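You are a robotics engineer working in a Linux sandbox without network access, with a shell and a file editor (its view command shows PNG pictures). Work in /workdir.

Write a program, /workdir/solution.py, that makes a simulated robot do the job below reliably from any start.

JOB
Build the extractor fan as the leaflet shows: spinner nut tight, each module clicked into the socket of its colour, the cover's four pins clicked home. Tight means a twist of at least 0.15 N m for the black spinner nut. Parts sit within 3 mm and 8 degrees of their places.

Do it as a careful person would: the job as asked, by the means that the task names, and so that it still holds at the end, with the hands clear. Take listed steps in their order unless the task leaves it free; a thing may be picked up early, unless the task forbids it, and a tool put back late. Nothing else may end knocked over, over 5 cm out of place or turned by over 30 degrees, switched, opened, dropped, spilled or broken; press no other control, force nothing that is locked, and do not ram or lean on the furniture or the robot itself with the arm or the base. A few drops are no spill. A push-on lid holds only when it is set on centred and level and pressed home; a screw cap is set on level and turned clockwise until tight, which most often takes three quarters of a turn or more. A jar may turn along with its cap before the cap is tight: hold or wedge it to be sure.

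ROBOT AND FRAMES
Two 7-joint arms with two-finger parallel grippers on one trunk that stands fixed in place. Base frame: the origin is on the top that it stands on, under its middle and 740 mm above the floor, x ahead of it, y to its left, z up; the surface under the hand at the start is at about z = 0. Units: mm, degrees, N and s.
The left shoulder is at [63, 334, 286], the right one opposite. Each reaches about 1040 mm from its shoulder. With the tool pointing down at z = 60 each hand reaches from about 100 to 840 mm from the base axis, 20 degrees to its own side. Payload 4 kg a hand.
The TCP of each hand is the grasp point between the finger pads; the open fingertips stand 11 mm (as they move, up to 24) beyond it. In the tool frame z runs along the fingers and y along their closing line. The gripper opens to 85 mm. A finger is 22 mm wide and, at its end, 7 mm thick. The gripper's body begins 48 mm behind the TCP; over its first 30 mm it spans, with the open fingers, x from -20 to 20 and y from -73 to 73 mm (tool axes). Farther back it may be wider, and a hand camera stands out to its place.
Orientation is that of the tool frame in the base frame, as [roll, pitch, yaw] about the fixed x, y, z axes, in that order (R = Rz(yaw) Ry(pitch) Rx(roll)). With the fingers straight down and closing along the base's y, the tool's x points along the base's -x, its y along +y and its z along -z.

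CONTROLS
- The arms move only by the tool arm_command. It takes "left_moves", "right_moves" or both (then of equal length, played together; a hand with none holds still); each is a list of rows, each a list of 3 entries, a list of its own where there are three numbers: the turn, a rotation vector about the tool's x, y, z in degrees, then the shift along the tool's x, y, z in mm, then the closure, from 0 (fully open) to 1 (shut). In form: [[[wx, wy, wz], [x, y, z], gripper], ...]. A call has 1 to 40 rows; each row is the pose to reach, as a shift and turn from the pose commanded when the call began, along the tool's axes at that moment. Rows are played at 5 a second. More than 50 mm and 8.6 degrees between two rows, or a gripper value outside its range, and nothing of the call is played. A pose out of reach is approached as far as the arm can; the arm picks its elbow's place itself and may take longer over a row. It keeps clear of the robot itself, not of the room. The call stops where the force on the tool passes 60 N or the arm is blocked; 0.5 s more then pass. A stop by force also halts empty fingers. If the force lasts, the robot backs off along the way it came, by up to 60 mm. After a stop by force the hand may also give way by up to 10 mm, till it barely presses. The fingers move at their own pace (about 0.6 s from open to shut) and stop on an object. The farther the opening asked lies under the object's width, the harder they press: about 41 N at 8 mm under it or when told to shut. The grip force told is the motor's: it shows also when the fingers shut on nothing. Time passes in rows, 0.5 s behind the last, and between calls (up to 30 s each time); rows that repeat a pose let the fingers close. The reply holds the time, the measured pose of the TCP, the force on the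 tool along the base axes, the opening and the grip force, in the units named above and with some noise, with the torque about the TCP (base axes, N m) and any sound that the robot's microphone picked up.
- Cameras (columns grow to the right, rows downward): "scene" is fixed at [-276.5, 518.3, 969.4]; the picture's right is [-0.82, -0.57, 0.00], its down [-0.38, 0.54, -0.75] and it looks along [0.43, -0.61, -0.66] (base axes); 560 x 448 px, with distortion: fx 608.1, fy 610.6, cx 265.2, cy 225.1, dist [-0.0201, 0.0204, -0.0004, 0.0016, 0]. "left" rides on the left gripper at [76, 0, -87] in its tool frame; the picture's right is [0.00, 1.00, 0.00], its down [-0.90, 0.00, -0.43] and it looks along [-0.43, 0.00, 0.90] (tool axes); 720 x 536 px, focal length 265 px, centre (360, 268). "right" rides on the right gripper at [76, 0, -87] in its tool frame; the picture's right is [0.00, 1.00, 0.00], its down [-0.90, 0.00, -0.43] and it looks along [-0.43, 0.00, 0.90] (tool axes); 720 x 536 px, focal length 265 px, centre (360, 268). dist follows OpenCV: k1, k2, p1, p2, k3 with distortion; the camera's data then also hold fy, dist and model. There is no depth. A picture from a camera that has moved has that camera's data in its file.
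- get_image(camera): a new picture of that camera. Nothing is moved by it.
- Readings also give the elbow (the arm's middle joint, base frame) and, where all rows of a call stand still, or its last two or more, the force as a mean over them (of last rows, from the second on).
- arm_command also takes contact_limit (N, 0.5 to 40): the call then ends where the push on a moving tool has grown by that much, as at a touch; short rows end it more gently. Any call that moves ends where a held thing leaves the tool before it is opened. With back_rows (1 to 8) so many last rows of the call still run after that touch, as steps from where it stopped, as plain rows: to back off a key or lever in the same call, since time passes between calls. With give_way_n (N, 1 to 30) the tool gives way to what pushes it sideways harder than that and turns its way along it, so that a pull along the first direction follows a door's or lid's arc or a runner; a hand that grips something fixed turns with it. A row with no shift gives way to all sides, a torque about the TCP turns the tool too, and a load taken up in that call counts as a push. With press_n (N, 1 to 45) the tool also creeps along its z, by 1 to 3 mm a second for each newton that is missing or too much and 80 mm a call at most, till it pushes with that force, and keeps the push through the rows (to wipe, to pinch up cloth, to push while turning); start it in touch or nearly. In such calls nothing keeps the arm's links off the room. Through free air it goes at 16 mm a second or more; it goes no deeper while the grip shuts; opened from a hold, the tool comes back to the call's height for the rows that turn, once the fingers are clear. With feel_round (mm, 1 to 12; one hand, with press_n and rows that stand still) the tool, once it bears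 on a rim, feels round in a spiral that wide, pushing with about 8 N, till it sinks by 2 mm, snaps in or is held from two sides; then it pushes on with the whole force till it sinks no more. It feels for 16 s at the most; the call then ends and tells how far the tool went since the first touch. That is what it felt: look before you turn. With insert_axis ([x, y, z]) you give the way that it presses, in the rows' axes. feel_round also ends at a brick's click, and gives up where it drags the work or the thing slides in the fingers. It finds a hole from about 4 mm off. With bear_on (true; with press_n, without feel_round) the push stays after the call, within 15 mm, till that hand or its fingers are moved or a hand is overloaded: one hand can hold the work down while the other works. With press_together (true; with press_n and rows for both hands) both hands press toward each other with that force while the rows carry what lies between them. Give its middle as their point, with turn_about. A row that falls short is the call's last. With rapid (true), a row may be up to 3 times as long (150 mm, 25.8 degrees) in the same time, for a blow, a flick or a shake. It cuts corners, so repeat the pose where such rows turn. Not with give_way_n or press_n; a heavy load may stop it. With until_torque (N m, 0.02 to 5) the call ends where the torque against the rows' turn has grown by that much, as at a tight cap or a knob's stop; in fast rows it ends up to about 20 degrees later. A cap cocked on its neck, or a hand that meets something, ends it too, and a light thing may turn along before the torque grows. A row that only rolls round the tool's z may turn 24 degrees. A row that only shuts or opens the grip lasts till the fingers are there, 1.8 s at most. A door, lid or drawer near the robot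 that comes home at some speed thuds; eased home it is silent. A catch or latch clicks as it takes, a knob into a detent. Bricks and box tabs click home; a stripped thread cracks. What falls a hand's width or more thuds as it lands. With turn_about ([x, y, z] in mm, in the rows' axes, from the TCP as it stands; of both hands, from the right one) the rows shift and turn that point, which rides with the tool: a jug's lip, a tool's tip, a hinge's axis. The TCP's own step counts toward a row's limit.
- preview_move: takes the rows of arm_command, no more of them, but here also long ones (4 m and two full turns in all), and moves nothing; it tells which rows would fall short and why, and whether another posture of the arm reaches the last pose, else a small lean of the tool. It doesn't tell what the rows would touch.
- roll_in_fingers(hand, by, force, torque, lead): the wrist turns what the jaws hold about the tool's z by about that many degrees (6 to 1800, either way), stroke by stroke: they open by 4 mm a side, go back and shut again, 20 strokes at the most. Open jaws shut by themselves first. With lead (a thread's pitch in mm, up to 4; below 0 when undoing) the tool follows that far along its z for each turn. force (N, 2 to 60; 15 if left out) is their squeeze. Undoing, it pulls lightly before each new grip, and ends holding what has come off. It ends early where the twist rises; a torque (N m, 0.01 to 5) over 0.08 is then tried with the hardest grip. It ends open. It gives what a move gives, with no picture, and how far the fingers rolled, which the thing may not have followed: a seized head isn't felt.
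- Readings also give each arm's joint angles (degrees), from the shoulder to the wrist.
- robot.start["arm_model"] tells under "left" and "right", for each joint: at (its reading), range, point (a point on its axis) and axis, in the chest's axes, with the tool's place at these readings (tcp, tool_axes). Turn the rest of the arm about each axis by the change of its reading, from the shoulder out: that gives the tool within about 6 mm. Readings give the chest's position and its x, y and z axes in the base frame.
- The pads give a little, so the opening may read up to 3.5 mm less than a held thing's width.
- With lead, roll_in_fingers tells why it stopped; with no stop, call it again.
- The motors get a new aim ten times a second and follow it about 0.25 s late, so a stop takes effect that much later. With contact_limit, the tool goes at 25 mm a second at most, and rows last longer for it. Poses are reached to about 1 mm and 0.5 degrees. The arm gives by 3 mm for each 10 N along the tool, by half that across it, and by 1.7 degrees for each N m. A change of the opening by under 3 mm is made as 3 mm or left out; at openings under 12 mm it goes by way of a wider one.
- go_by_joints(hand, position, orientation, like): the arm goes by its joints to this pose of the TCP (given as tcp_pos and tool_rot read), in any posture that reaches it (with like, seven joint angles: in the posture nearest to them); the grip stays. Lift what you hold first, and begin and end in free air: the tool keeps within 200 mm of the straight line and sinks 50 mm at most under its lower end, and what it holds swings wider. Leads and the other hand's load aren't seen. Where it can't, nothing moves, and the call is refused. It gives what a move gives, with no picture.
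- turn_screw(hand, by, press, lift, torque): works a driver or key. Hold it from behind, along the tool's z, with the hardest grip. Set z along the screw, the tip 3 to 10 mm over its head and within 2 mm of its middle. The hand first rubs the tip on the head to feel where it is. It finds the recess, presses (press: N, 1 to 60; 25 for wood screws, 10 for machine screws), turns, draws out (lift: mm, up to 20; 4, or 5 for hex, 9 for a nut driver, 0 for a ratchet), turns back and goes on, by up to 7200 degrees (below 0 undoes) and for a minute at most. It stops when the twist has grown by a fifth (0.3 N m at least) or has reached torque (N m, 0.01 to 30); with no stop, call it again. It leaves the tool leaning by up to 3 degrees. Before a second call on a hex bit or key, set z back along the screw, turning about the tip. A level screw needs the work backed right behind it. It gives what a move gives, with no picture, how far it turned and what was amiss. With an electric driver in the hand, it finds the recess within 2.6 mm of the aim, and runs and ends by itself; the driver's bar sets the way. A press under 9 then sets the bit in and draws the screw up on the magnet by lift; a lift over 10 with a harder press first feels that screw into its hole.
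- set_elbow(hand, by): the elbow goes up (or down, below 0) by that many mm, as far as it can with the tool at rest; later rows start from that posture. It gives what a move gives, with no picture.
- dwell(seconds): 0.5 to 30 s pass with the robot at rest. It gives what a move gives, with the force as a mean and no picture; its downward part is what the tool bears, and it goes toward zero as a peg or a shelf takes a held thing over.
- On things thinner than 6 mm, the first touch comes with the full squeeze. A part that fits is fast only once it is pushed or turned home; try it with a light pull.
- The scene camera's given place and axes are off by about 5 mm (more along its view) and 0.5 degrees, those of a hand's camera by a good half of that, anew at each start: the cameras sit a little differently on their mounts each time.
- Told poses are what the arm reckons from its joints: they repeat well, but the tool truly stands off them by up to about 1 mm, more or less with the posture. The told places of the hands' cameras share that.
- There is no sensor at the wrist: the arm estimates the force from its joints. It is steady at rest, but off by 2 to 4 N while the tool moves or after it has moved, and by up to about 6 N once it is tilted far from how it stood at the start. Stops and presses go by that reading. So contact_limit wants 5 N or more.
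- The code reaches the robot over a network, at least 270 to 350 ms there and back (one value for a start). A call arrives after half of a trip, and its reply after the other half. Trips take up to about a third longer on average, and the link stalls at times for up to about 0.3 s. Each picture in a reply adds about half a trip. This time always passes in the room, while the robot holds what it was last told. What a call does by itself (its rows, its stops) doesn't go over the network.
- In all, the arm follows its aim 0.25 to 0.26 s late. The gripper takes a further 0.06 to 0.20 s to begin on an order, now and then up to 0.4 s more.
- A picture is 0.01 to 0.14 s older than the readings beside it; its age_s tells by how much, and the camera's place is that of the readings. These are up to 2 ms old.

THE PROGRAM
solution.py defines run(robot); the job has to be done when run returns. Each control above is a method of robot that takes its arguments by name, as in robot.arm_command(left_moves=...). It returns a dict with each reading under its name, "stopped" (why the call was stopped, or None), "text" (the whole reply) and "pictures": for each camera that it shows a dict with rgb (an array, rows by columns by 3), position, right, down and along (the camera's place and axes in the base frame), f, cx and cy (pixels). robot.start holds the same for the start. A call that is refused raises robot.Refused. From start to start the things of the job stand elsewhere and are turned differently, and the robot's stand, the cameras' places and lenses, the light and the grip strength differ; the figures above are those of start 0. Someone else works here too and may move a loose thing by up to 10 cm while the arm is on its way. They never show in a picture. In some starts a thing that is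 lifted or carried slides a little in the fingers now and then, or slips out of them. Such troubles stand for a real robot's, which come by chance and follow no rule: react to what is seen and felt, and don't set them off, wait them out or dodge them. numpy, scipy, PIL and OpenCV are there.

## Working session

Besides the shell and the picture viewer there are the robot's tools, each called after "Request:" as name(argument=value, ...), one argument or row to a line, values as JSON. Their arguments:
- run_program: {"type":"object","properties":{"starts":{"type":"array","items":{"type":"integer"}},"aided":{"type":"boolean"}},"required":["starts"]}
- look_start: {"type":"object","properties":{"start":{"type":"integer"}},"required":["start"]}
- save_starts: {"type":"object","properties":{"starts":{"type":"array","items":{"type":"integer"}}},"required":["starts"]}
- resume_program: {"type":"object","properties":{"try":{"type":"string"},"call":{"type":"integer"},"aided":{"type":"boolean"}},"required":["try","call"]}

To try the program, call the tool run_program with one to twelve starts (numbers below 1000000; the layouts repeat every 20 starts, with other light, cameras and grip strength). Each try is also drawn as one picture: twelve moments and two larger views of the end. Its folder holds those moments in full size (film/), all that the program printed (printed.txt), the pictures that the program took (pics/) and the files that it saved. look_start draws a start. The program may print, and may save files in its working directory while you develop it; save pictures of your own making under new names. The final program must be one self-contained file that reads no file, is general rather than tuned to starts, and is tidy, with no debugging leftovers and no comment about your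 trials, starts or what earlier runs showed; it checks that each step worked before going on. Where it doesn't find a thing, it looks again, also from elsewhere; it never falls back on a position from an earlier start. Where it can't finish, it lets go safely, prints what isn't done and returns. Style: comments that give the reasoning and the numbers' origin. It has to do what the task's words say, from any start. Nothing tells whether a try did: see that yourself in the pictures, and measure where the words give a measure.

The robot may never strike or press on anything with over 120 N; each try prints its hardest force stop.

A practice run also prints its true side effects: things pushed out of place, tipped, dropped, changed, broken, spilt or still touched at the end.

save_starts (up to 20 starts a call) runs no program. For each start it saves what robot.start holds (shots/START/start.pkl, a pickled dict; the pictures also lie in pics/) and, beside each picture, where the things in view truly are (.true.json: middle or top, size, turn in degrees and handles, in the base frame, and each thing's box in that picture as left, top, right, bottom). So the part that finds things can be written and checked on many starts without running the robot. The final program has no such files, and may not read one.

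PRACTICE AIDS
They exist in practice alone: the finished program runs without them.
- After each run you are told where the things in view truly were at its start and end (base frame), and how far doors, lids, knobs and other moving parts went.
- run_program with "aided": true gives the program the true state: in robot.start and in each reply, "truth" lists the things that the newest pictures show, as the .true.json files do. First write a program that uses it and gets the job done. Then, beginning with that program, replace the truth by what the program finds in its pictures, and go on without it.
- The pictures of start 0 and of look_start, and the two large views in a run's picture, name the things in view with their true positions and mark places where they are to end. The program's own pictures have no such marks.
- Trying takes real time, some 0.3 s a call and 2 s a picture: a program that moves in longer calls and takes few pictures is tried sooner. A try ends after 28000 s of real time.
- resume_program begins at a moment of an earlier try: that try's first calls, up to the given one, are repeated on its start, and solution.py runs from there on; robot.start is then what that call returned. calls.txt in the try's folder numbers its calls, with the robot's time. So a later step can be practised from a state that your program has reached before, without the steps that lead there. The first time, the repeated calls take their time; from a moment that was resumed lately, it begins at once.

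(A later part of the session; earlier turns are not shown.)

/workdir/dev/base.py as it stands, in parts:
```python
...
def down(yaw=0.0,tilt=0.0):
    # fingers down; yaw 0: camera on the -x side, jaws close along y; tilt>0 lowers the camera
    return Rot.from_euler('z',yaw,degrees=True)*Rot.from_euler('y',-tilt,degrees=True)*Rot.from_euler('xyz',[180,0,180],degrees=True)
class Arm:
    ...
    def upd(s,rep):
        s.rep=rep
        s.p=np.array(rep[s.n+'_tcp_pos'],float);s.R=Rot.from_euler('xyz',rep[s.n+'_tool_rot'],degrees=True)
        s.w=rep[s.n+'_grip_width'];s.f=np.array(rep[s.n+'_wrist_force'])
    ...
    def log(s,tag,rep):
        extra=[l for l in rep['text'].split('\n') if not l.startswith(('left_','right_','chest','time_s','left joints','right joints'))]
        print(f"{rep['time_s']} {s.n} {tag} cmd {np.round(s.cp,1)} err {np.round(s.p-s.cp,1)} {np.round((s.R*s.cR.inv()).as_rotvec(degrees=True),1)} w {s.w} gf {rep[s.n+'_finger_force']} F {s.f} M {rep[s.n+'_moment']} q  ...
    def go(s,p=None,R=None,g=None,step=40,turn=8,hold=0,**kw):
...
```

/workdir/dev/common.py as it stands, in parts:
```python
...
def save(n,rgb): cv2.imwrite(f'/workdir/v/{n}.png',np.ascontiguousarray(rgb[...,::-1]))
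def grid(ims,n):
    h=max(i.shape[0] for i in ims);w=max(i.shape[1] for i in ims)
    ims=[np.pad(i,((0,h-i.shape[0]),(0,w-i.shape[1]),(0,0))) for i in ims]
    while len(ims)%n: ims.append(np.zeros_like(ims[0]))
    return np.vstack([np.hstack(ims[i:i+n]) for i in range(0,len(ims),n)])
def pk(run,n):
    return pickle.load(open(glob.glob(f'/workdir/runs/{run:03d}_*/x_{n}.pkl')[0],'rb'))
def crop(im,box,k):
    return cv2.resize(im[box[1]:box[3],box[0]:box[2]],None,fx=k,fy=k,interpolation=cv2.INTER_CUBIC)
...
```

View /workdir/v/a.png

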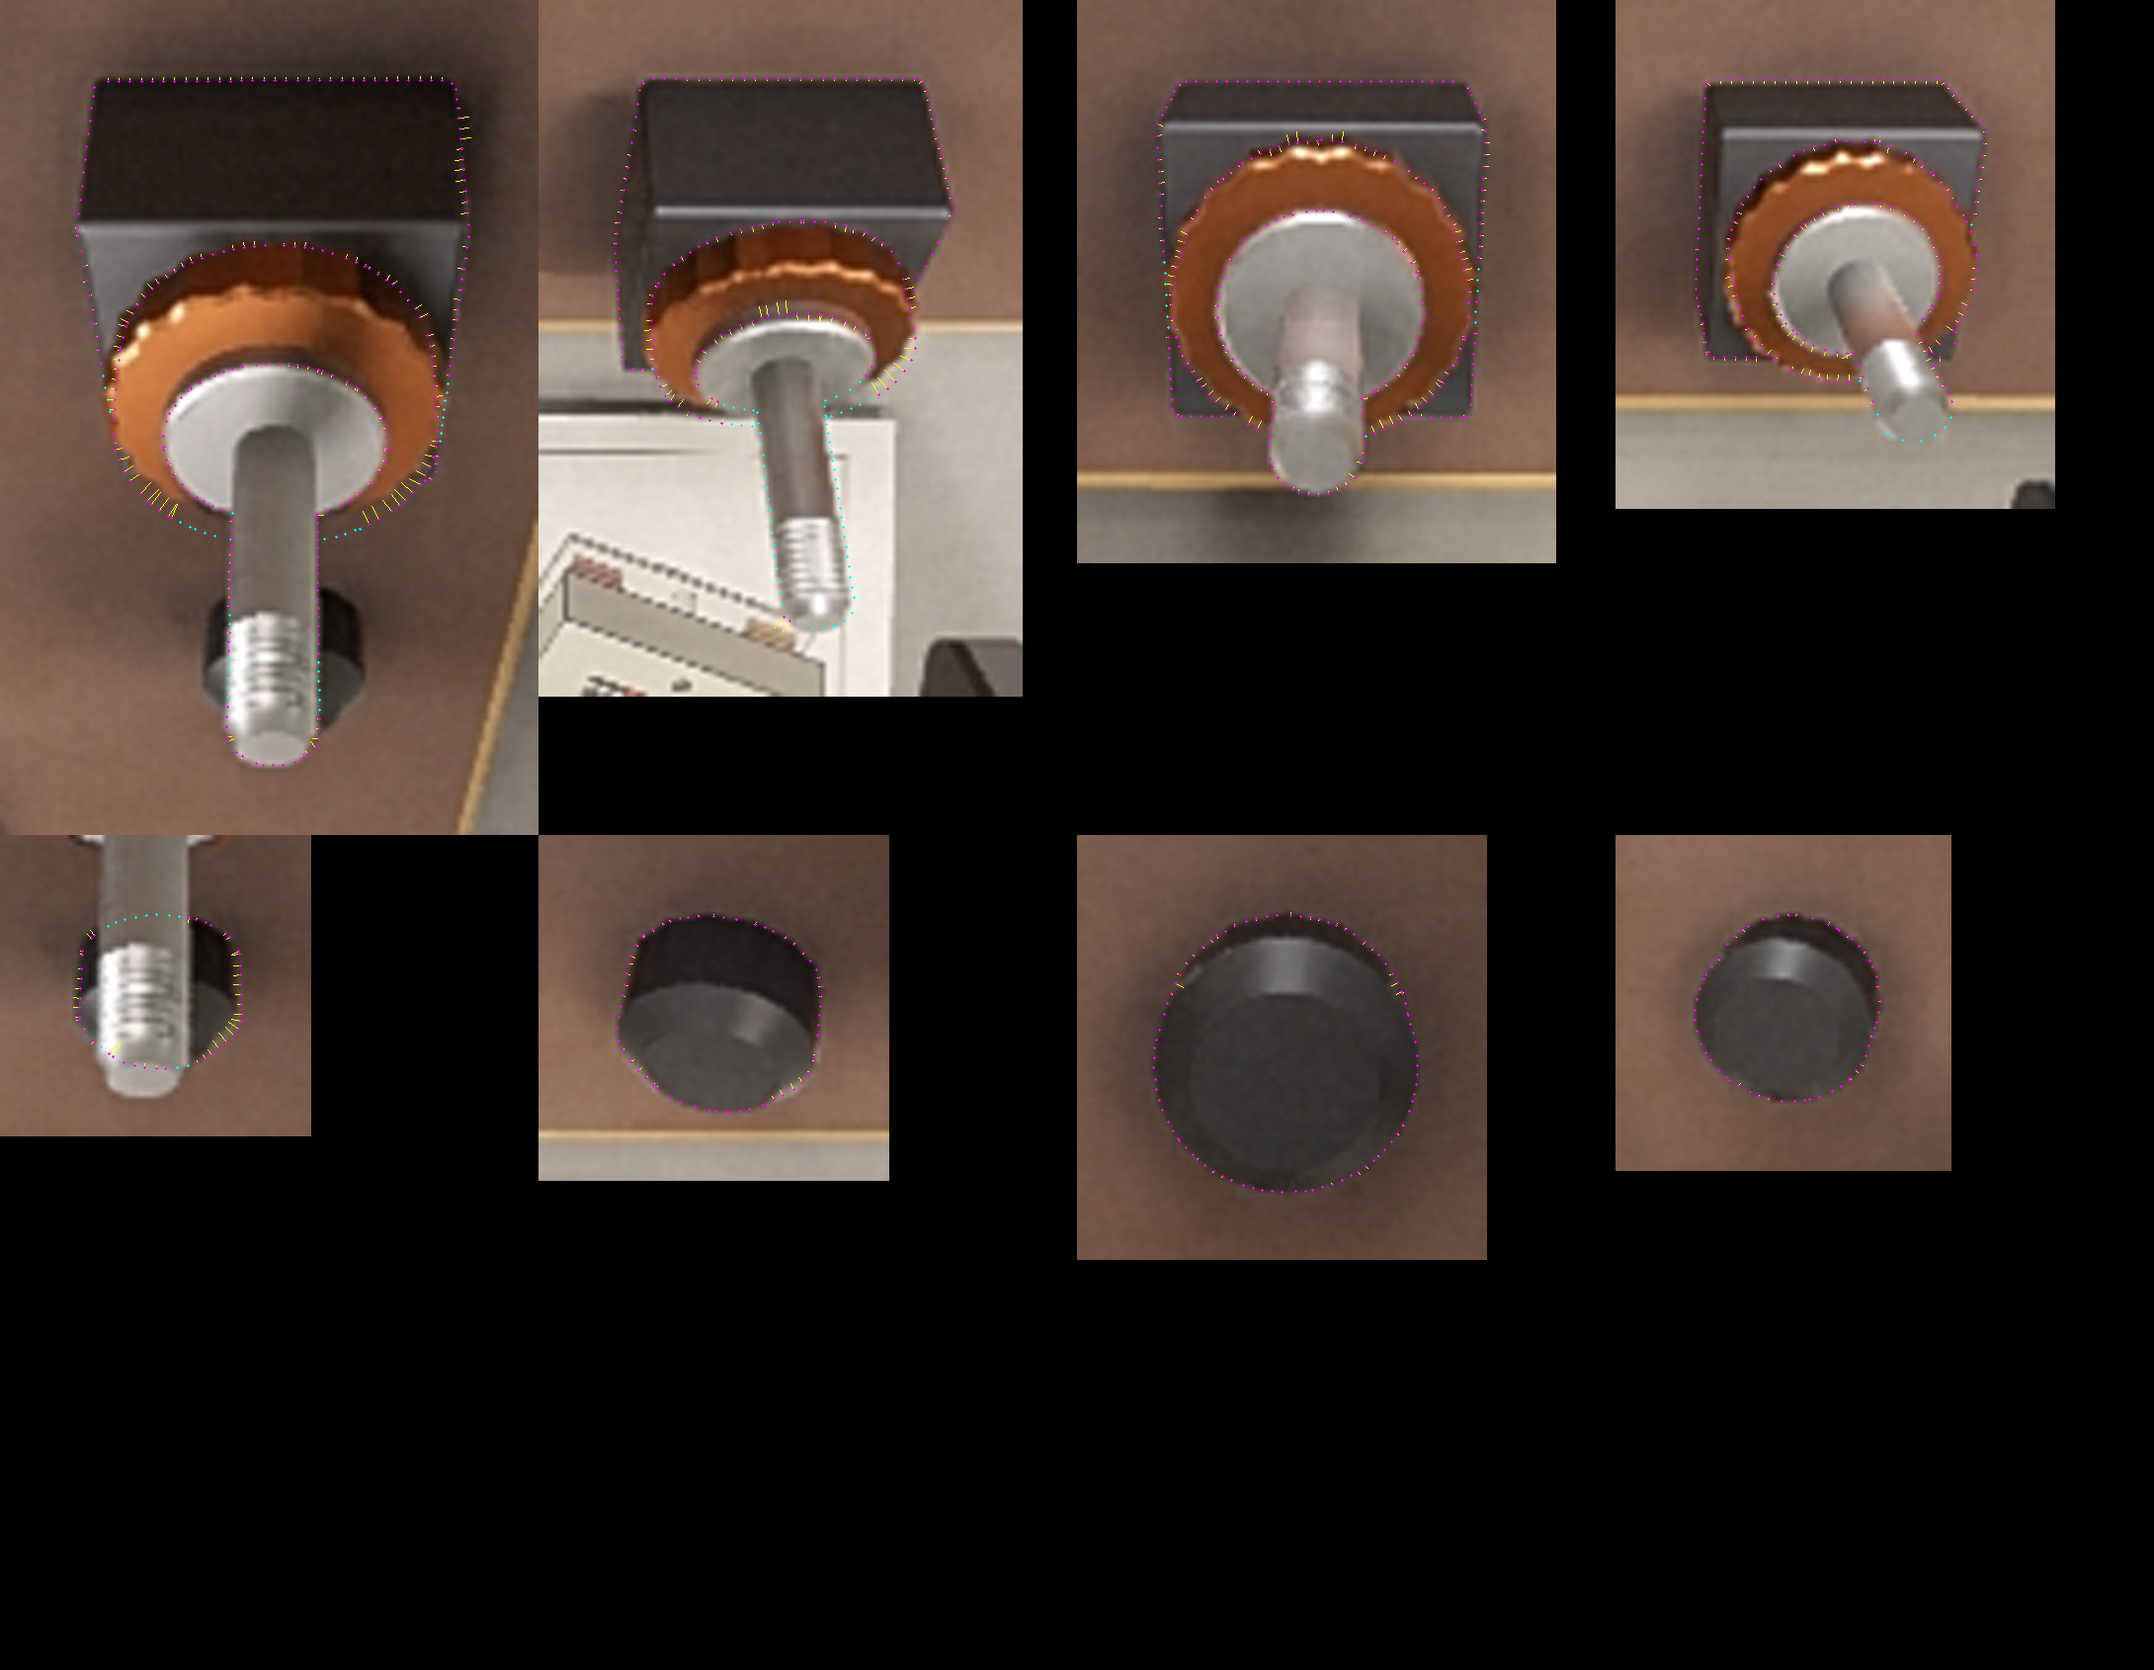

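View /workdir/v/b.png

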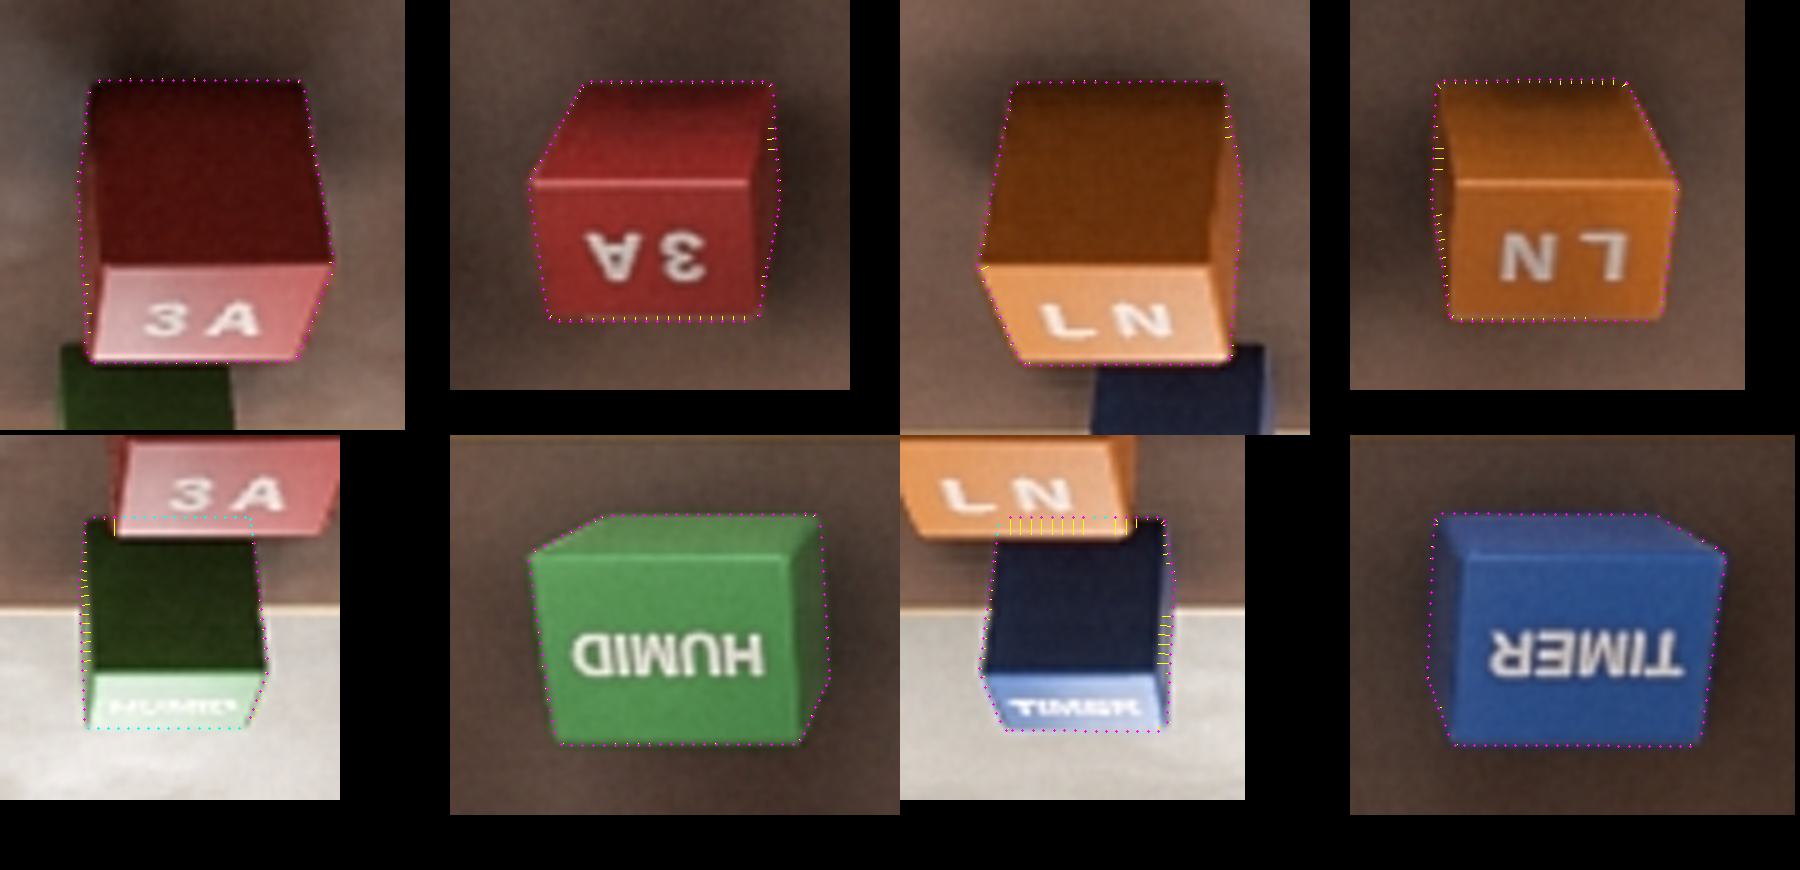

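```bash
cd /workdir/dev; python3 -c "
from common import *
print(pk(4,'m_in')['rep'].keys())
save('a',grid([crop(pk(4,n)['rgb'],(220,100,500,440),1.4) for n in ('m_grip','m_over','m_in','i_grip','i_over','n_grip','n_over','n_in')],4))
save('b',grid([crop(pk(4,n)['rgb'],(270,170,450,340),2.5) for n in ('m_overr','m_nearr','m_inr','i_overr','i_inr','n_inr')],3))
print(pk(4,'m_done')['position'],pk(4,'i_done')['position'])
"
```

```text
dict_keys(['stopped', 'text', 'taken', 'truth'])
[ 188.1 -210.5  235.1] [ 188.2 -209.5  242. ]
```

View /workdir/v/a.png

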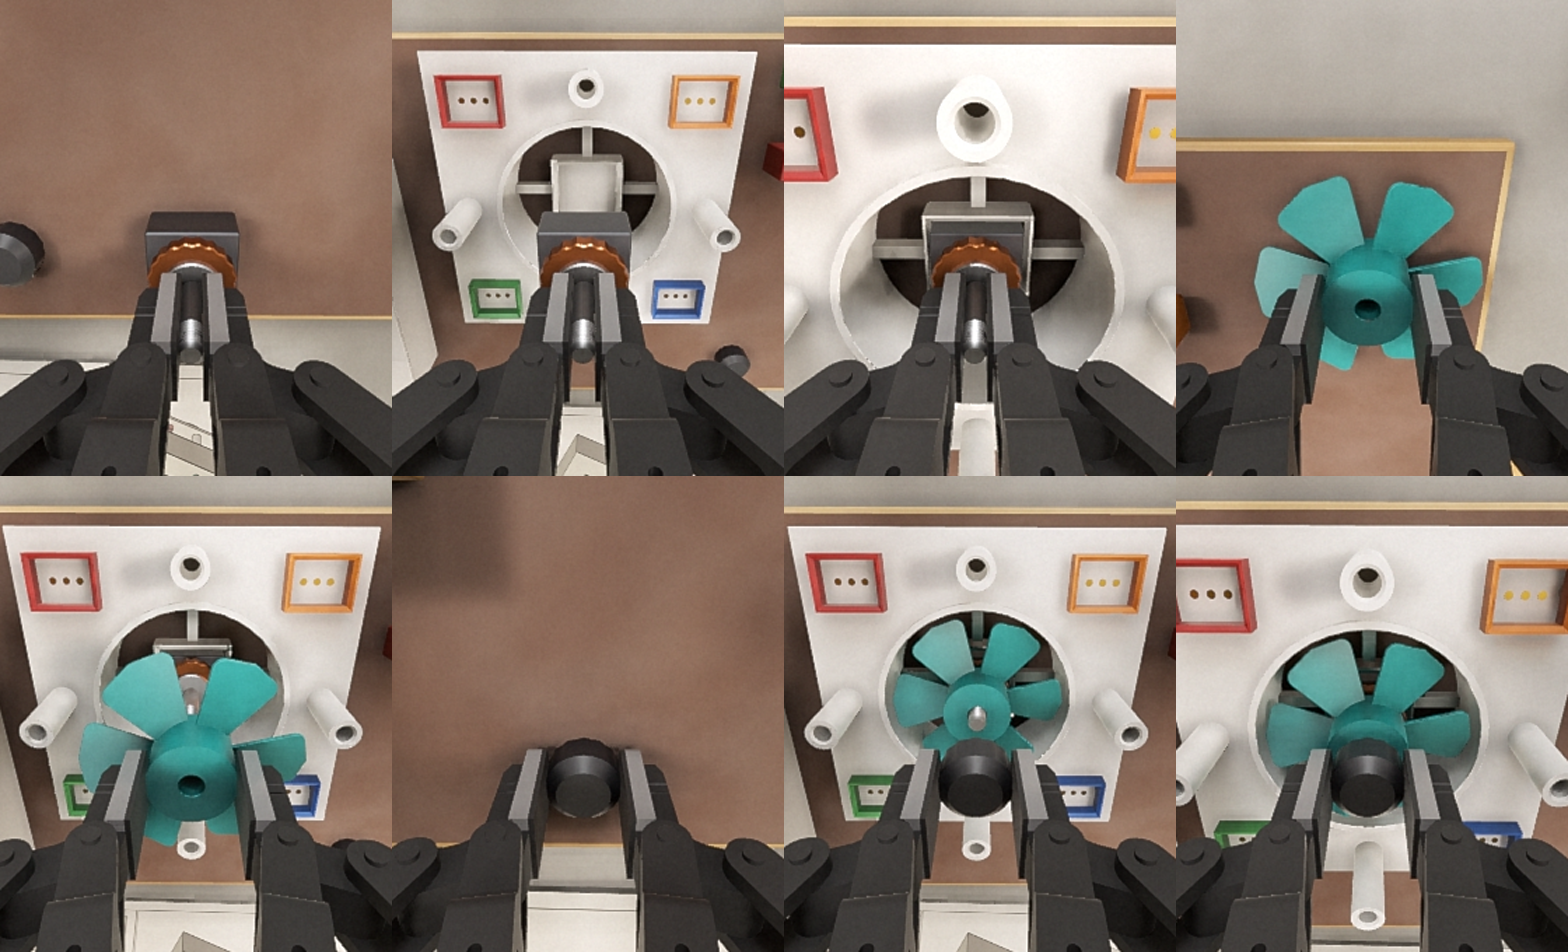

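View /workdir/v/b.png

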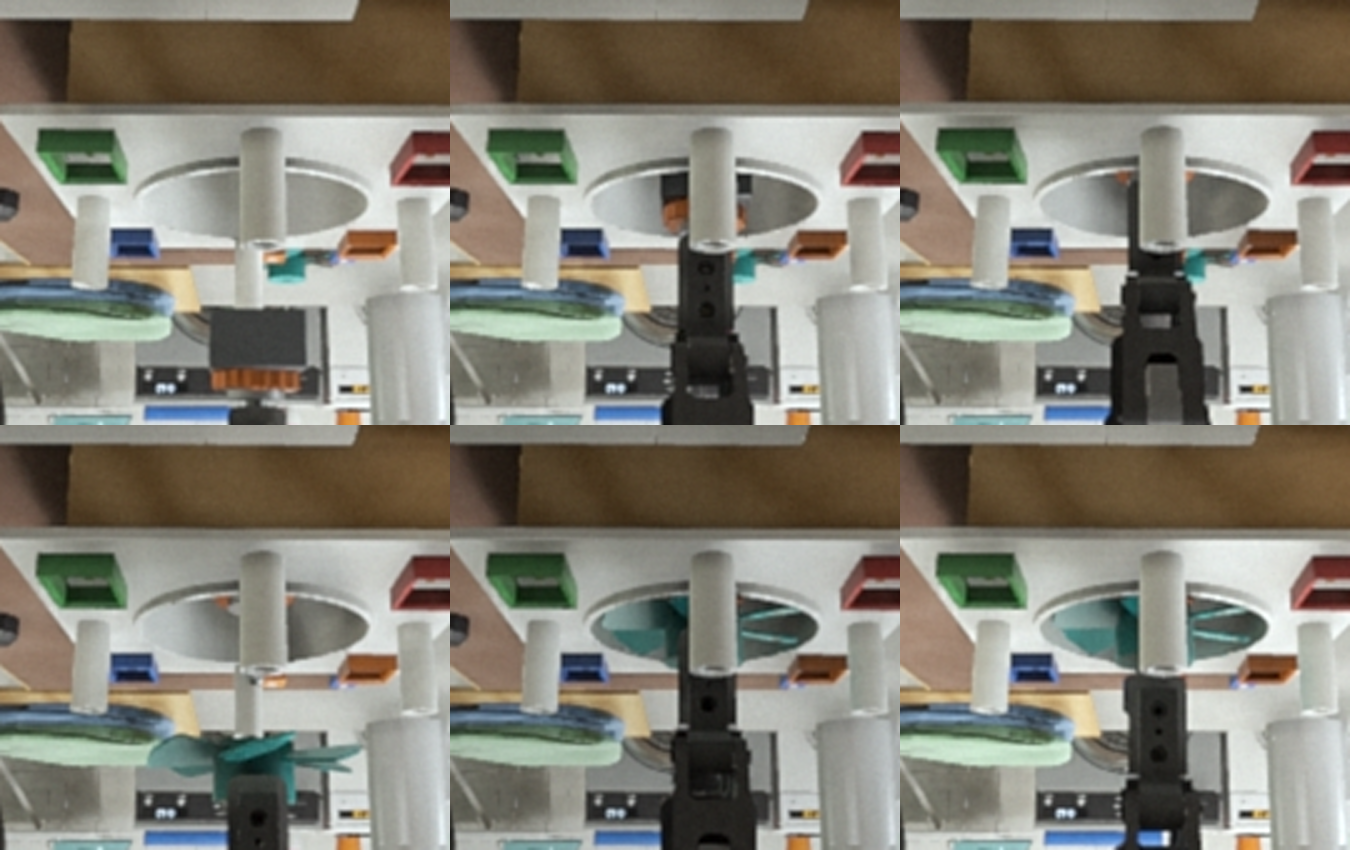

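```bash
cd /workdir; cat >> dev/base.py <<'E'
def G(w): return 1-w/85
def call(A,tag,**kw):
    rep=getattr(A.r,tag)(**kw);A.upd(rep);A.log(tag+str({k:v for k,v in kw.items() if 'moves' not in k}),rep)
    print('      now',A.p,'yaw',round(float(A.R.as_euler('xyz',degrees=True)[2]),1))
    A.cp=A.p.copy();A.cR=A.R
    return rep
def tr(A,*names):
    for t in A.r.get_image(camera='scene').get('truth',[]):
        if any(n in t['name'] for n in names): print('   truth',{k:v for k,v in t.items() if k!='box'})
E
cat dev/base.py > solution.py; cat >> solution.py <<'E'
def run(robot):
    robot.start.update(robot.dwell(seconds=0.5))
    L=Arm(robot,'left')
    rep=call(L,'roll_in_fingers',hand='left',by=360,force=15,torque=0.2,lead=1.5);print(rep['text']);print(rep.keys());tr(L,'nut','housing','impeller','motor')
    for k in range(3):
        rep=call(L,'roll_in_fingers',hand='left',by=360,force=15,torque=0.2,lead=1.5);tr(L,'nut','housing','impeller','motor')
E
```

```text
(no output)
```

Request:
resume_program(
  try="004_start0",
  call=63,
  aided=true,
)

```text
start 0: the program ran to its end; ended at 219 s after 9 calls; force stops 0; side effects: none; picture: runs/005_start0/film.png
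truly, at the start (base frame, mm): fan motor middle [415.0, -10.0, 42.0], turned -90.0 degrees; fan impeller middle [227.0, 60.0, 21.0], turned -90.0 degrees; louvred fan cover middle [331.0, -420.0, 38.0], turned -90.0 degrees; black spinner nut middle [415.0, -90.0, 17.0], turned -90.0 degrees; blue timer module middle [195.0, -28.0, 22.0], turned -90.0 degrees; green humidity module middle [195.0, -84.0, 22.0], turned -90.0 degrees; orange terminal module middle [245.0, -28.0, 22.0], turned -90.0 degrees; red fuse module middle [245.0, -84.0, 22.0], turned -90.0 degrees; grey push pin middle [201.0, -355.0, 25.0], turned -90.0 degrees; grey push pin middle [201.0, -400.0, 25.0], turned -90.0 degrees; grey push pin middle [201.0, -445.0, 25.0], turned -90.0 degrees; grey push pin middle [201.0, -490.0, 25.0], turned -90.0 degrees; extractor fan leaflet middle [579.0, -182.0, 133.0], turned -92.0 degrees; yellow t-shirt middle [445.0, -669.0, 39.0], its own corners (two of the hem, then the upper outer ends) [[440.0, -750.0, 6.0], [422.0, -674.0, 5.0], [543.0, -653.0, 5.0], [372.0, -730.0, 7.0]], the middle of its top edge [498.0, -577.0, 6.0], 17% lying open; shallow washing basket middle [455.0, -678.0, 43.0], turned -90.0 degrees; fan housing middle [265.0, -210.0, 49.0], turned -90.0 degrees
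truly, at the end (base frame, mm): fan motor middle [264.0, -210.0, 46.0], turned -94.0 degrees; fan impeller middle [265.0, -210.0, 58.0], turned -95.0 degrees; louvred fan cover middle [331.0, -420.0, 38.0], turned -90.0 degrees; black spinner nut middle [264.0, -210.0, 79.0], turned -87.0 degrees; blue timer module middle [195.0, -28.0, 22.0], turned -90.0 degrees; green humidity module middle [195.0, -84.0, 22.0], turned -90.0 degrees; orange terminal module middle [245.0, -28.0, 22.0], turned -90.0 degrees; red fuse module middle [245.0, -84.0, 22.0], turned -90.0 degrees; grey push pin middle [201.0, -355.0, 25.0], turned -90.0 degrees; grey push pin middle [201.0, -400.0, 25.0], turned -90.0 degrees; grey push pin middle [201.0, -445.0, 25.0], turned -90.0 degrees; grey push pin middle [201.0, -490.0, 25.0], turned -90.0 degrees; fan housing middle [264.0, -210.0, 49.0], turned -92.0 degrees; brown work board middle [315.0, -210.0, 25.0], turned -90.0 degrees; extractor fan leaflet middle [579.0, -182.0, 133.0], turned -92.0 degrees; yellow t-shirt middle [445.0, -669.0, 39.0], its own corners (two of the hem, then the upper outer ends) [[440.0, -750.0, 6.0], [422.0, -674.0, 5.0], [543.0, -653.0, 5.0], [372.0, -730.0, 7.0]], the middle of its top edge [498.0, -577.0, 6.0], 17% lying open
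led: 360.0 strokes: 3
      now [ 265.1 -210.9  100.6] yaw -179.5
   truth {'name': 'fan motor', 'centre': [265.0, -210.0, 46.0], 'size': [36.0, 36.0, 66.0], 'yaw': -93.0, 'tilt': 0, 'foot_top_z': [13.0, 79.0]}
   truth {'name': 'fan impeller', 'centre': [265.0, -211.0, 58.0], 'size': [87.0, 82.0, 23.0], 'yaw': -93.0, 'tilt': 0, 'foot_top_z': [46.0, 69.0]}
   truth {'name': 'black spinner nut', 'centre': [265.0, -210.0, 82.0], 'size': [26.0, 26.0, 16.0], 'yaw': -89.0, 'tilt': 0, 'foot_top_z': [74.0, 90.0]}
   truth {'name': 'fan housing', 'centre': [265.0, -211.0, 49.0], 'size': [160.0, 160.0, 80.0], 'yaw': -91.0, 'tilt': 0, 'foot_top_z': [10.0, 89.0]}
185.6 left roll_in_fingers{'hand': 'left', 'by': 360, 'force': 15, 'torque': 0.2, 'lead': 1.5} cmd [ 265.1 -210.9  100.6] err [-1.6  1.2 -1.4] [ 0.1  0.  -0.5] w 38.7 gf 0.1 F [-0.8 -2.7 -0.2] M [0.28, -0.12, 0.07] q [ 52  52 -35  73  31  64  90]  fingers rolled: 360.0 strokes: 3
      now [ 263.5 -209.7   99.2] yaw -180.0
   truth {'name': 'fan motor', 'centre': [264.0, -210.0, 46.0], 'size': [36.0, 36.0, 66.0], 'yaw': -94.0, 'tilt': 0, 'foot_top_z': [13.0, 79.0]}
   truth {'name': 'fan impeller', 'centre': [264.0, -210.0, 58.0], 'size': [87.0, 82.0, 23.0], 'yaw': -94.0, 'tilt': 0, 'foot_top_z': [46.0, 69.0]}
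   truth {'name': 'black spinner nut', 'centre': [264.0, -210.0, 81.0], 'size': [26.0, 26.0, 16.0], 'yaw': -89.0, 'tilt': 0, 'foot_top_z': [73.0, 89.0]}
   truth {'name': 'fan housing', 'centre': [264.0, -210.0, 49.0], 'size': [160.0, 160.0, 80.0], 'yaw': -92.0, 'tilt': 0, 'foot_top_z': [10.0, 89.0]}
218.2 left roll_in_fingers{'hand': 'left', 'by': 360, 'force': 15, 'torque': 0.2, 'lead': 1.5} cmd [ 263.5 -209.7   99.2] err [ 0.  -0.2 -1.1] [-0.4 -0.1 -0. ] w 38.7 gf 0.0 F [ 0.3 -2.7  1.3] M [0.24, 0.28, 0.07] q [ 52  52 -36  74  32  63  89]  fingers rolled: 360.0 strokes: 3
      now [ 263.5 -209.9   98.1] yaw -180.0
   truth {'name': 'fan motor', 'centre': [264.0, -210.0, 46.0], 'size': [36.0, 36.0, 66.0], 'yaw': -94.0, 'tilt': 0, 'foot_top_z': [13.0, 79.0]}
   truth {'name': 'fan impeller', 'centre': [265.0, -210.0, 58.0], 'size': [87.0, 82.0, 23.0], 'yaw': -95.0, 'tilt': 0, 'foot_top_z': [46.0, 69.0]}
   truth {'name': 'black spinner nut', 'centre': [264.0, -210.0, 79.0], 'size': [26.0, 26.0, 16.0], 'yaw': -87.0, 'tilt': 0, 'foot_top_z': [71.0, 87.0]}
   truth {'name': 'fan housing', 'centre': [264.0, -210.0, 49.0], 'size': [160.0, 160.0, 80.0], 'yaw': -92.0, 'tilt': 0, 'foot_top_z': [10.0, 89.0]}
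```

```bash
cd /workdir; head -32 runs/005_start0/printed.txt | cut -c1-300 | grep -v right_; cat runs/005_start0/calls.txt | tail -3; cat dev/base.py > solution.py; cat >> solution.py <<'E'
def run(robot):
    robot.start.update(robot.dwell(seconds=0.5))
    L=Arm(robot,'left')
    for k in range(3):
        rep=call(L,'roll_in_fingers',hand='left',by=360,force=15,torque=0.25,lead=1.25);tr(L,'nut','housing','motor')
E
```

```text
120.9 left roll_in_fingers{'hand': 'left', 'by': 360, 'force': 15, 'torque': 0.2, 'lead': 1.5} cmd [ 264.6 -210.3  102.7] err [ 0.3  0.4 -1.2] [ 0.4 -0.2  0.2] w 38.7 gf 0.0 F [-0.2 -1.2 -0.4] M [0.05, 0.15, 0.13] q [ 55  51 -29  73  25  63  93]  fingers rolled: 360.0 strokes: 3
      now [ 264.9 -209.9  101.5] yaw -179.8
time_s: 120.9
left_tcp_pos: [264.9, -209.9, 101.5]
left_tool_rot: [179.5, 0.3, -179.8]
left_wrist_force: [-0.2, -1.2, -0.4]
left_mean force: [-0.52, -1.26, -0.47]
left_moment: [0.05, 0.15, 0.13]
left_grip_width: 38.7
left_finger_force: 0.0
left_joint angles: [55.1, 50.9, -28.7, 72.6, 25.2, 63.1, 93.4]
left_elbow: [250.7, 66.9, 554.0]
chest position: [-0.1, 0.3, 285.8]
chest axes: [[1.0, 0.0, 0.0], [0.0, 1.0, 0.0], [0.0, 0.0, 1.0]]
fingers rolled: 360.0
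strokes: 3
   truth {'name': 'fan motor', 'centre': [264.0, -210.0, 46.0], 'size': [36.0, 36.0, 66.0], 'yaw': -92.0, 'tilt': 0, 'foot_top_z': [13.0, 79.0]}
   truth {'name': 'fan impeller', 'centre': [264.0, -210.0, 58.0], 'size': [87.0, 82.0, 23.0], 'yaw': -93.0, 'tilt': 0, 'foot_top_z': [46.0, 69.0]}
   truth {'name': 'black spinner nut', 'centre': [264.0, -210.0, 83.0], 'size': [26.0, 26.0, 16.0], 'yaw': -89.0, 'tilt': 0, 'foot_top_z': [75.0, 91.0]}
   truth {'name': 'fan housing', 'centre': [264.0, -210.0, 49.0], 'size': [160.0, 160.0, 80.0], 'yaw': -91.0, 'tilt': 0, 'foot_top_z': [10.0, 89.0]}
153.0 left roll_in_fingers{'hand': 'left', 'by': 360, 'force': 15, 'torque': 0.2, 'lead': 1.5} cmd [ 264.9 -209.9  101.5] err [ 0.2 -1.  -0.9] [-0.3 -0.2  0.3] w 38.7 gf 0.0 F [-0.9 -1.9  0.2] M [0.03, 0.01, -0.07] q [ 53  52 -34  73  30  64  90]  fingers rolled: 360.0 strokes: 3
      now [ 265.1 -210.9  100.6] yaw -179.5
70 186.0 s get_image
71 218.2 s roll_in_fingers
72 218.5 s get_image
```

Request:
resume_program(
  try="005_start0",
  call=72,
  aided=true,
)

```text
start 0: the program ran to its end; ended at 318 s after 7 calls; force stops 0; side effects: none; picture: runs/006_start0/film.png
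truly, at the start (base frame, mm): fan motor middle [415.0, -10.0, 42.0], turned -90.0 degrees; fan impeller middle [227.0, 60.0, 21.0], turned -90.0 degrees; louvred fan cover middle [331.0, -420.0, 38.0], turned -90.0 degrees; black spinner nut middle [415.0, -90.0, 17.0], turned -90.0 degrees; blue timer module middle [195.0, -28.0, 22.0], turned -90.0 degrees; green humidity module middle [195.0, -84.0, 22.0], turned -90.0 degrees; orange terminal module middle [245.0, -28.0, 22.0], turned -90.0 degrees; red fuse module middle [245.0, -84.0, 22.0], turned -90.0 degrees; grey push pin middle [201.0, -355.0, 25.0], turned -90.0 degrees; grey push pin middle [201.0, -400.0, 25.0], turned -90.0 degrees; grey push pin middle [201.0, -445.0, 25.0], turned -90.0 degrees; grey push pin middle [201.0, -490.0, 25.0], turned -90.0 degrees; extractor fan leaflet middle [579.0, -182.0, 133.0], turned -92.0 degrees; yellow t-shirt middle [445.0, -669.0, 39.0], its own corners (two of the hem, then the upper outer ends) [[440.0, -750.0, 6.0], [422.0, -674.0, 5.0], [543.0, -653.0, 5.0], [372.0, -730.0, 7.0]], the middle of its top edge [498.0, -577.0, 6.0], 17% lying open; shallow washing basket middle [455.0, -678.0, 43.0], turned -90.0 degrees; fan housing middle [265.0, -210.0, 49.0], turned -90.0 degrees
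truly, at the end (base frame, mm): fan motor middle [266.0, -210.0, 46.0], turned -72.0 degrees; fan impeller middle [266.0, -210.0, 57.0], turned -73.0 degrees; louvred fan cover middle [331.0, -420.0, 38.0], turned -90.0 degrees; black spinner nut middle [266.0, -210.0, 77.0], turned -76.0 degrees; blue timer module middle [196.0, -27.0, 22.0], turned -90.0 degrees; green humidity module middle [195.0, -83.0, 22.0], turned -90.0 degrees; orange terminal module middle [246.0, -27.0, 22.0], turned -90.0 degrees; red fuse module middle [245.0, -83.0, 22.0], turned -90.0 degrees; grey push pin middle [201.0, -354.0, 25.0], turned -90.0 degrees; grey push pin middle [201.0, -399.0, 25.0], turned -90.0 degrees; grey push pin middle [201.0, -444.0, 25.0], turned -90.0 degrees; grey push pin middle [201.0, -489.0, 25.0], turned -90.0 degrees; fan housing middle [266.0, -210.0, 49.0], turned -70.0 degrees; brown work board middle [315.0, -210.0, 25.0], turned -90.0 degrees; extractor fan leaflet middle [579.0, -182.0, 133.0], turned -92.0 degrees; yellow t-shirt middle [445.0, -669.0, 39.0], its own corners (two of the hem, then the upper outer ends) [[440.0, -750.0, 6.0], [422.0, -674.0, 5.0], [543.0, -653.0, 5.0], [372.0, -730.0, 7.0]], the middle of its top edge [498.0, -577.0, 6.0], 17% lying open
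251.9 left roll_in_fingers{'hand': 'left', 'by': 360, 'force': 15, 'torque': 0.25, 'lead': 1.25} cmd [ 263.7 -209.9   98.2] err [-0.1  0.2 -0.7] [-0.3 -0.1 -0.2] w 38.7 gf 0.2 F [ 0.1 -3.3 -0.2] M [0.3, 0.11, 0.12] q [ 52  52 -36  74  32  63  89]  fingers rolled: 360.0 strokes: 3
      now [ 263.6 -209.7   97.5] yaw 179.8
   truth {'name': 'fan motor', 'centre': [265.0, -210.0, 46.0], 'size': [36.0, 36.0, 66.0], 'yaw': -94.0, 'tilt': 0, 'foot_top_z': [13.0, 79.0]}
   truth {'name': 'black spinner nut', 'centre': [265.0, -210.0, 78.0], 'size': [26.0, 26.0, 16.0], 'yaw': -87.0, 'tilt': 0, 'foot_top_z': [70.0, 86.0]}
   truth {'name': 'fan housing', 'centre': [265.0, -210.0, 49.0], 'size': [160.0, 160.0, 80.0], 'yaw': -93.0, 'tilt': 0, 'foot_top_z': [10.0, 89.0]}
284.3 left roll_in_fingers{'hand': 'left', 'by': 360, 'force': 15, 'torque': 0.25, 'lead': 1.25} cmd [ 263.6 -209.7   97.5] err [1.2 1.3 0. ] [-0.1  0.  -0.3] w 38.7 gf 0.1 F [0.  0.  2.3] M [-0.01, 0.04, -0.07] q [ 51  52 -36  75  32  63  89]  fingers rolled: 360.0 strokes: 3
      now [ 264.8 -208.4   97.5] yaw 179.5
   truth {'name': 'fan motor', 'centre': [266.0, -209.0, 46.0], 'size': [36.0, 36.0, 66.0], 'yaw': -96.0, 'tilt': 0, 'foot_top_z': [13.0, 79.0]}
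   truth {'name': 'black spinner nut', 'centre': [266.0, -209.0, 77.0], 'size': [26.0, 26.0, 16.0], 'yaw': -86.0, 'tilt': 0, 'foot_top_z': [69.0, 85.0]}
   truth {'name': 'fan housing', 'centre': [266.0, -209.0, 49.0], 'size': [160.0, 160.0, 80.0], 'yaw': -94.0, 'tilt': 0, 'foot_top_z': [10.0, 89.0]}
317.1 left roll_in_fingers{'hand': 'left', 'by': 360, 'force': 15, 'torque': 0.25, 'lead': 1.25} cmd [ 264.8 -208.4   97.5] err [ 0.6 -0.5  0. ] [-0.8 -0.3  0.5] w 39.2 gf 0.1 F [-1.5 -2.9  0.2] M [0.16, -0.03, 0.04] q [ 51  52 -36  76  33  61  88]  fingers rolled: 360.0 strokes: 3
      now [ 265.4 -208.9   97.5] yaw -180.0
   truth {'name': 'fan motor', 'centre': [266.0, -210.0, 46.0], 'size': [36.0, 36.0, 66.0], 'yaw': -72.0, 'tilt': 0, 'foot_top_z': [13.0, 79.0]}
   truth {'name': 'black spinner nut', 'centre': [266.0, -210.0, 77.0], 'size': [26.0, 26.0, 16.0], 'yaw': -76.0, 'tilt': 0, 'foot_top_z': [69.0, 85.0]}
   truth {'name': 'fan housing', 'centre': [266.0, -210.0, 49.0], 'size': [160.0, 160.0, 80.0], 'yaw': -70.0, 'tilt': 0, 'foot_top_z': [10.0, 89.0]}
```

```bash
cd /workdir; ls . dev runs; tail -4 runs/006_start0/calls.txt
```

```text
.:
dev
pics
runs
shots
solution.py
start0
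v

dev:
base.py
common.py
eng.py
kin.py
meas_h.py
meas_p.py
mountL0.pkl

runs:
002_start0
003_start0
004_start0
005_start0
006_start0
76 284.3 s roll_in_fingers
77 284.7 s get_image
78 317.1 s roll_in_fingers
79 317.5 s get_image
```

View /workdir/runs/006_start0/film.png

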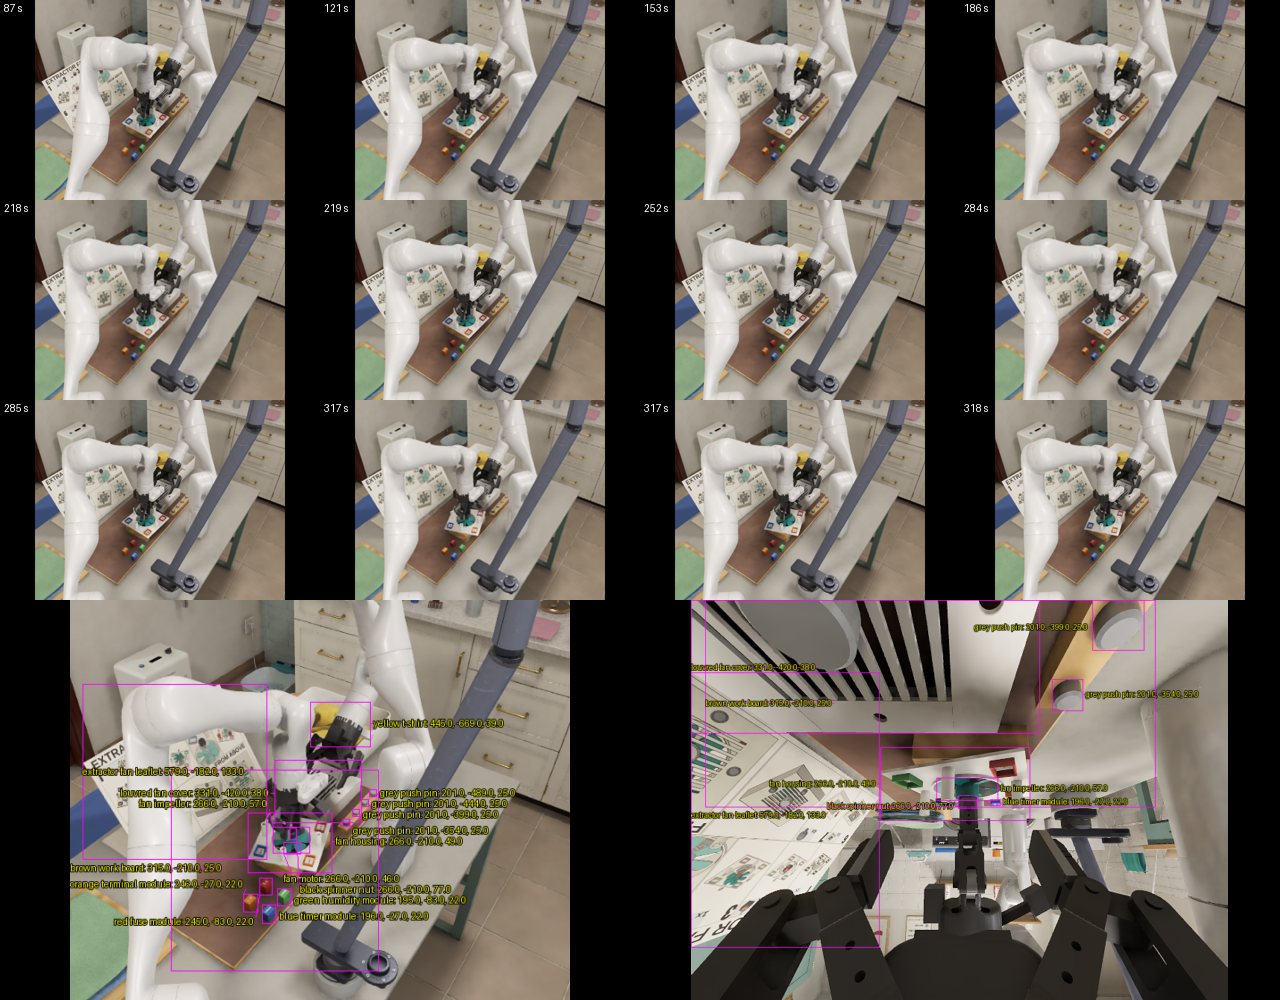

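```bash
cd /workdir; cat dev/base.py > solution.py; cat >> solution.py <<'E'
def T(robot):
    t={x['name'].split()[-1]:x for x in robot.get_image(camera='scene')['truth']}
    return ' '.join(f"{k} {t[k]['yaw']} z{t[k]['foot_top_z'][0]}" for k in ('nut','motor','housing') if k in t)
def run(robot):
    robot.start.update(robot.dwell(seconds=0.5))
    L=Arm(robot,'left')
    L.go(g=G(40),hold=1)
    for stroke in range(3):
        L.go([264,-210,L.p[2]+(4 if stroke else 0)],g=G(40),hold=1)
        for y in (120,240): L.go(R=down(y),turn=20)
        L.go([264,-210,97.5-stroke*.5]);L.go(g=1,hold=4)
        steps=[120,120] if stroke<1 else [30]*8
        for a in steps:
            n=max(2,a//15)
            rep=robot.arm_command(left_moves=[[[0,0,a*min(k,n)/n],[0,0,0],1] for k in range(1,n+3)],press_n=20)
            print('turn',a,'yaw',rep['left_tool_rot'],rep['left_tcp_pos'],'F',rep['left_wrist_force'],'M',rep['left_moment'],rep['stopped'],[ (k,v) for k,v in rep.items() if not k.startswith(('left','right','chest','truth','text','pict','stopped'))],T(robot))
        L.upd(rep);L.cp=L.p.copy();L.cR=L.R
        L.go(g=G(40),hold=3)
        L.go(L.p+[0,0,8],hold=2);L.cp=L.p.copy()
E
```

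```text
(no output)
```

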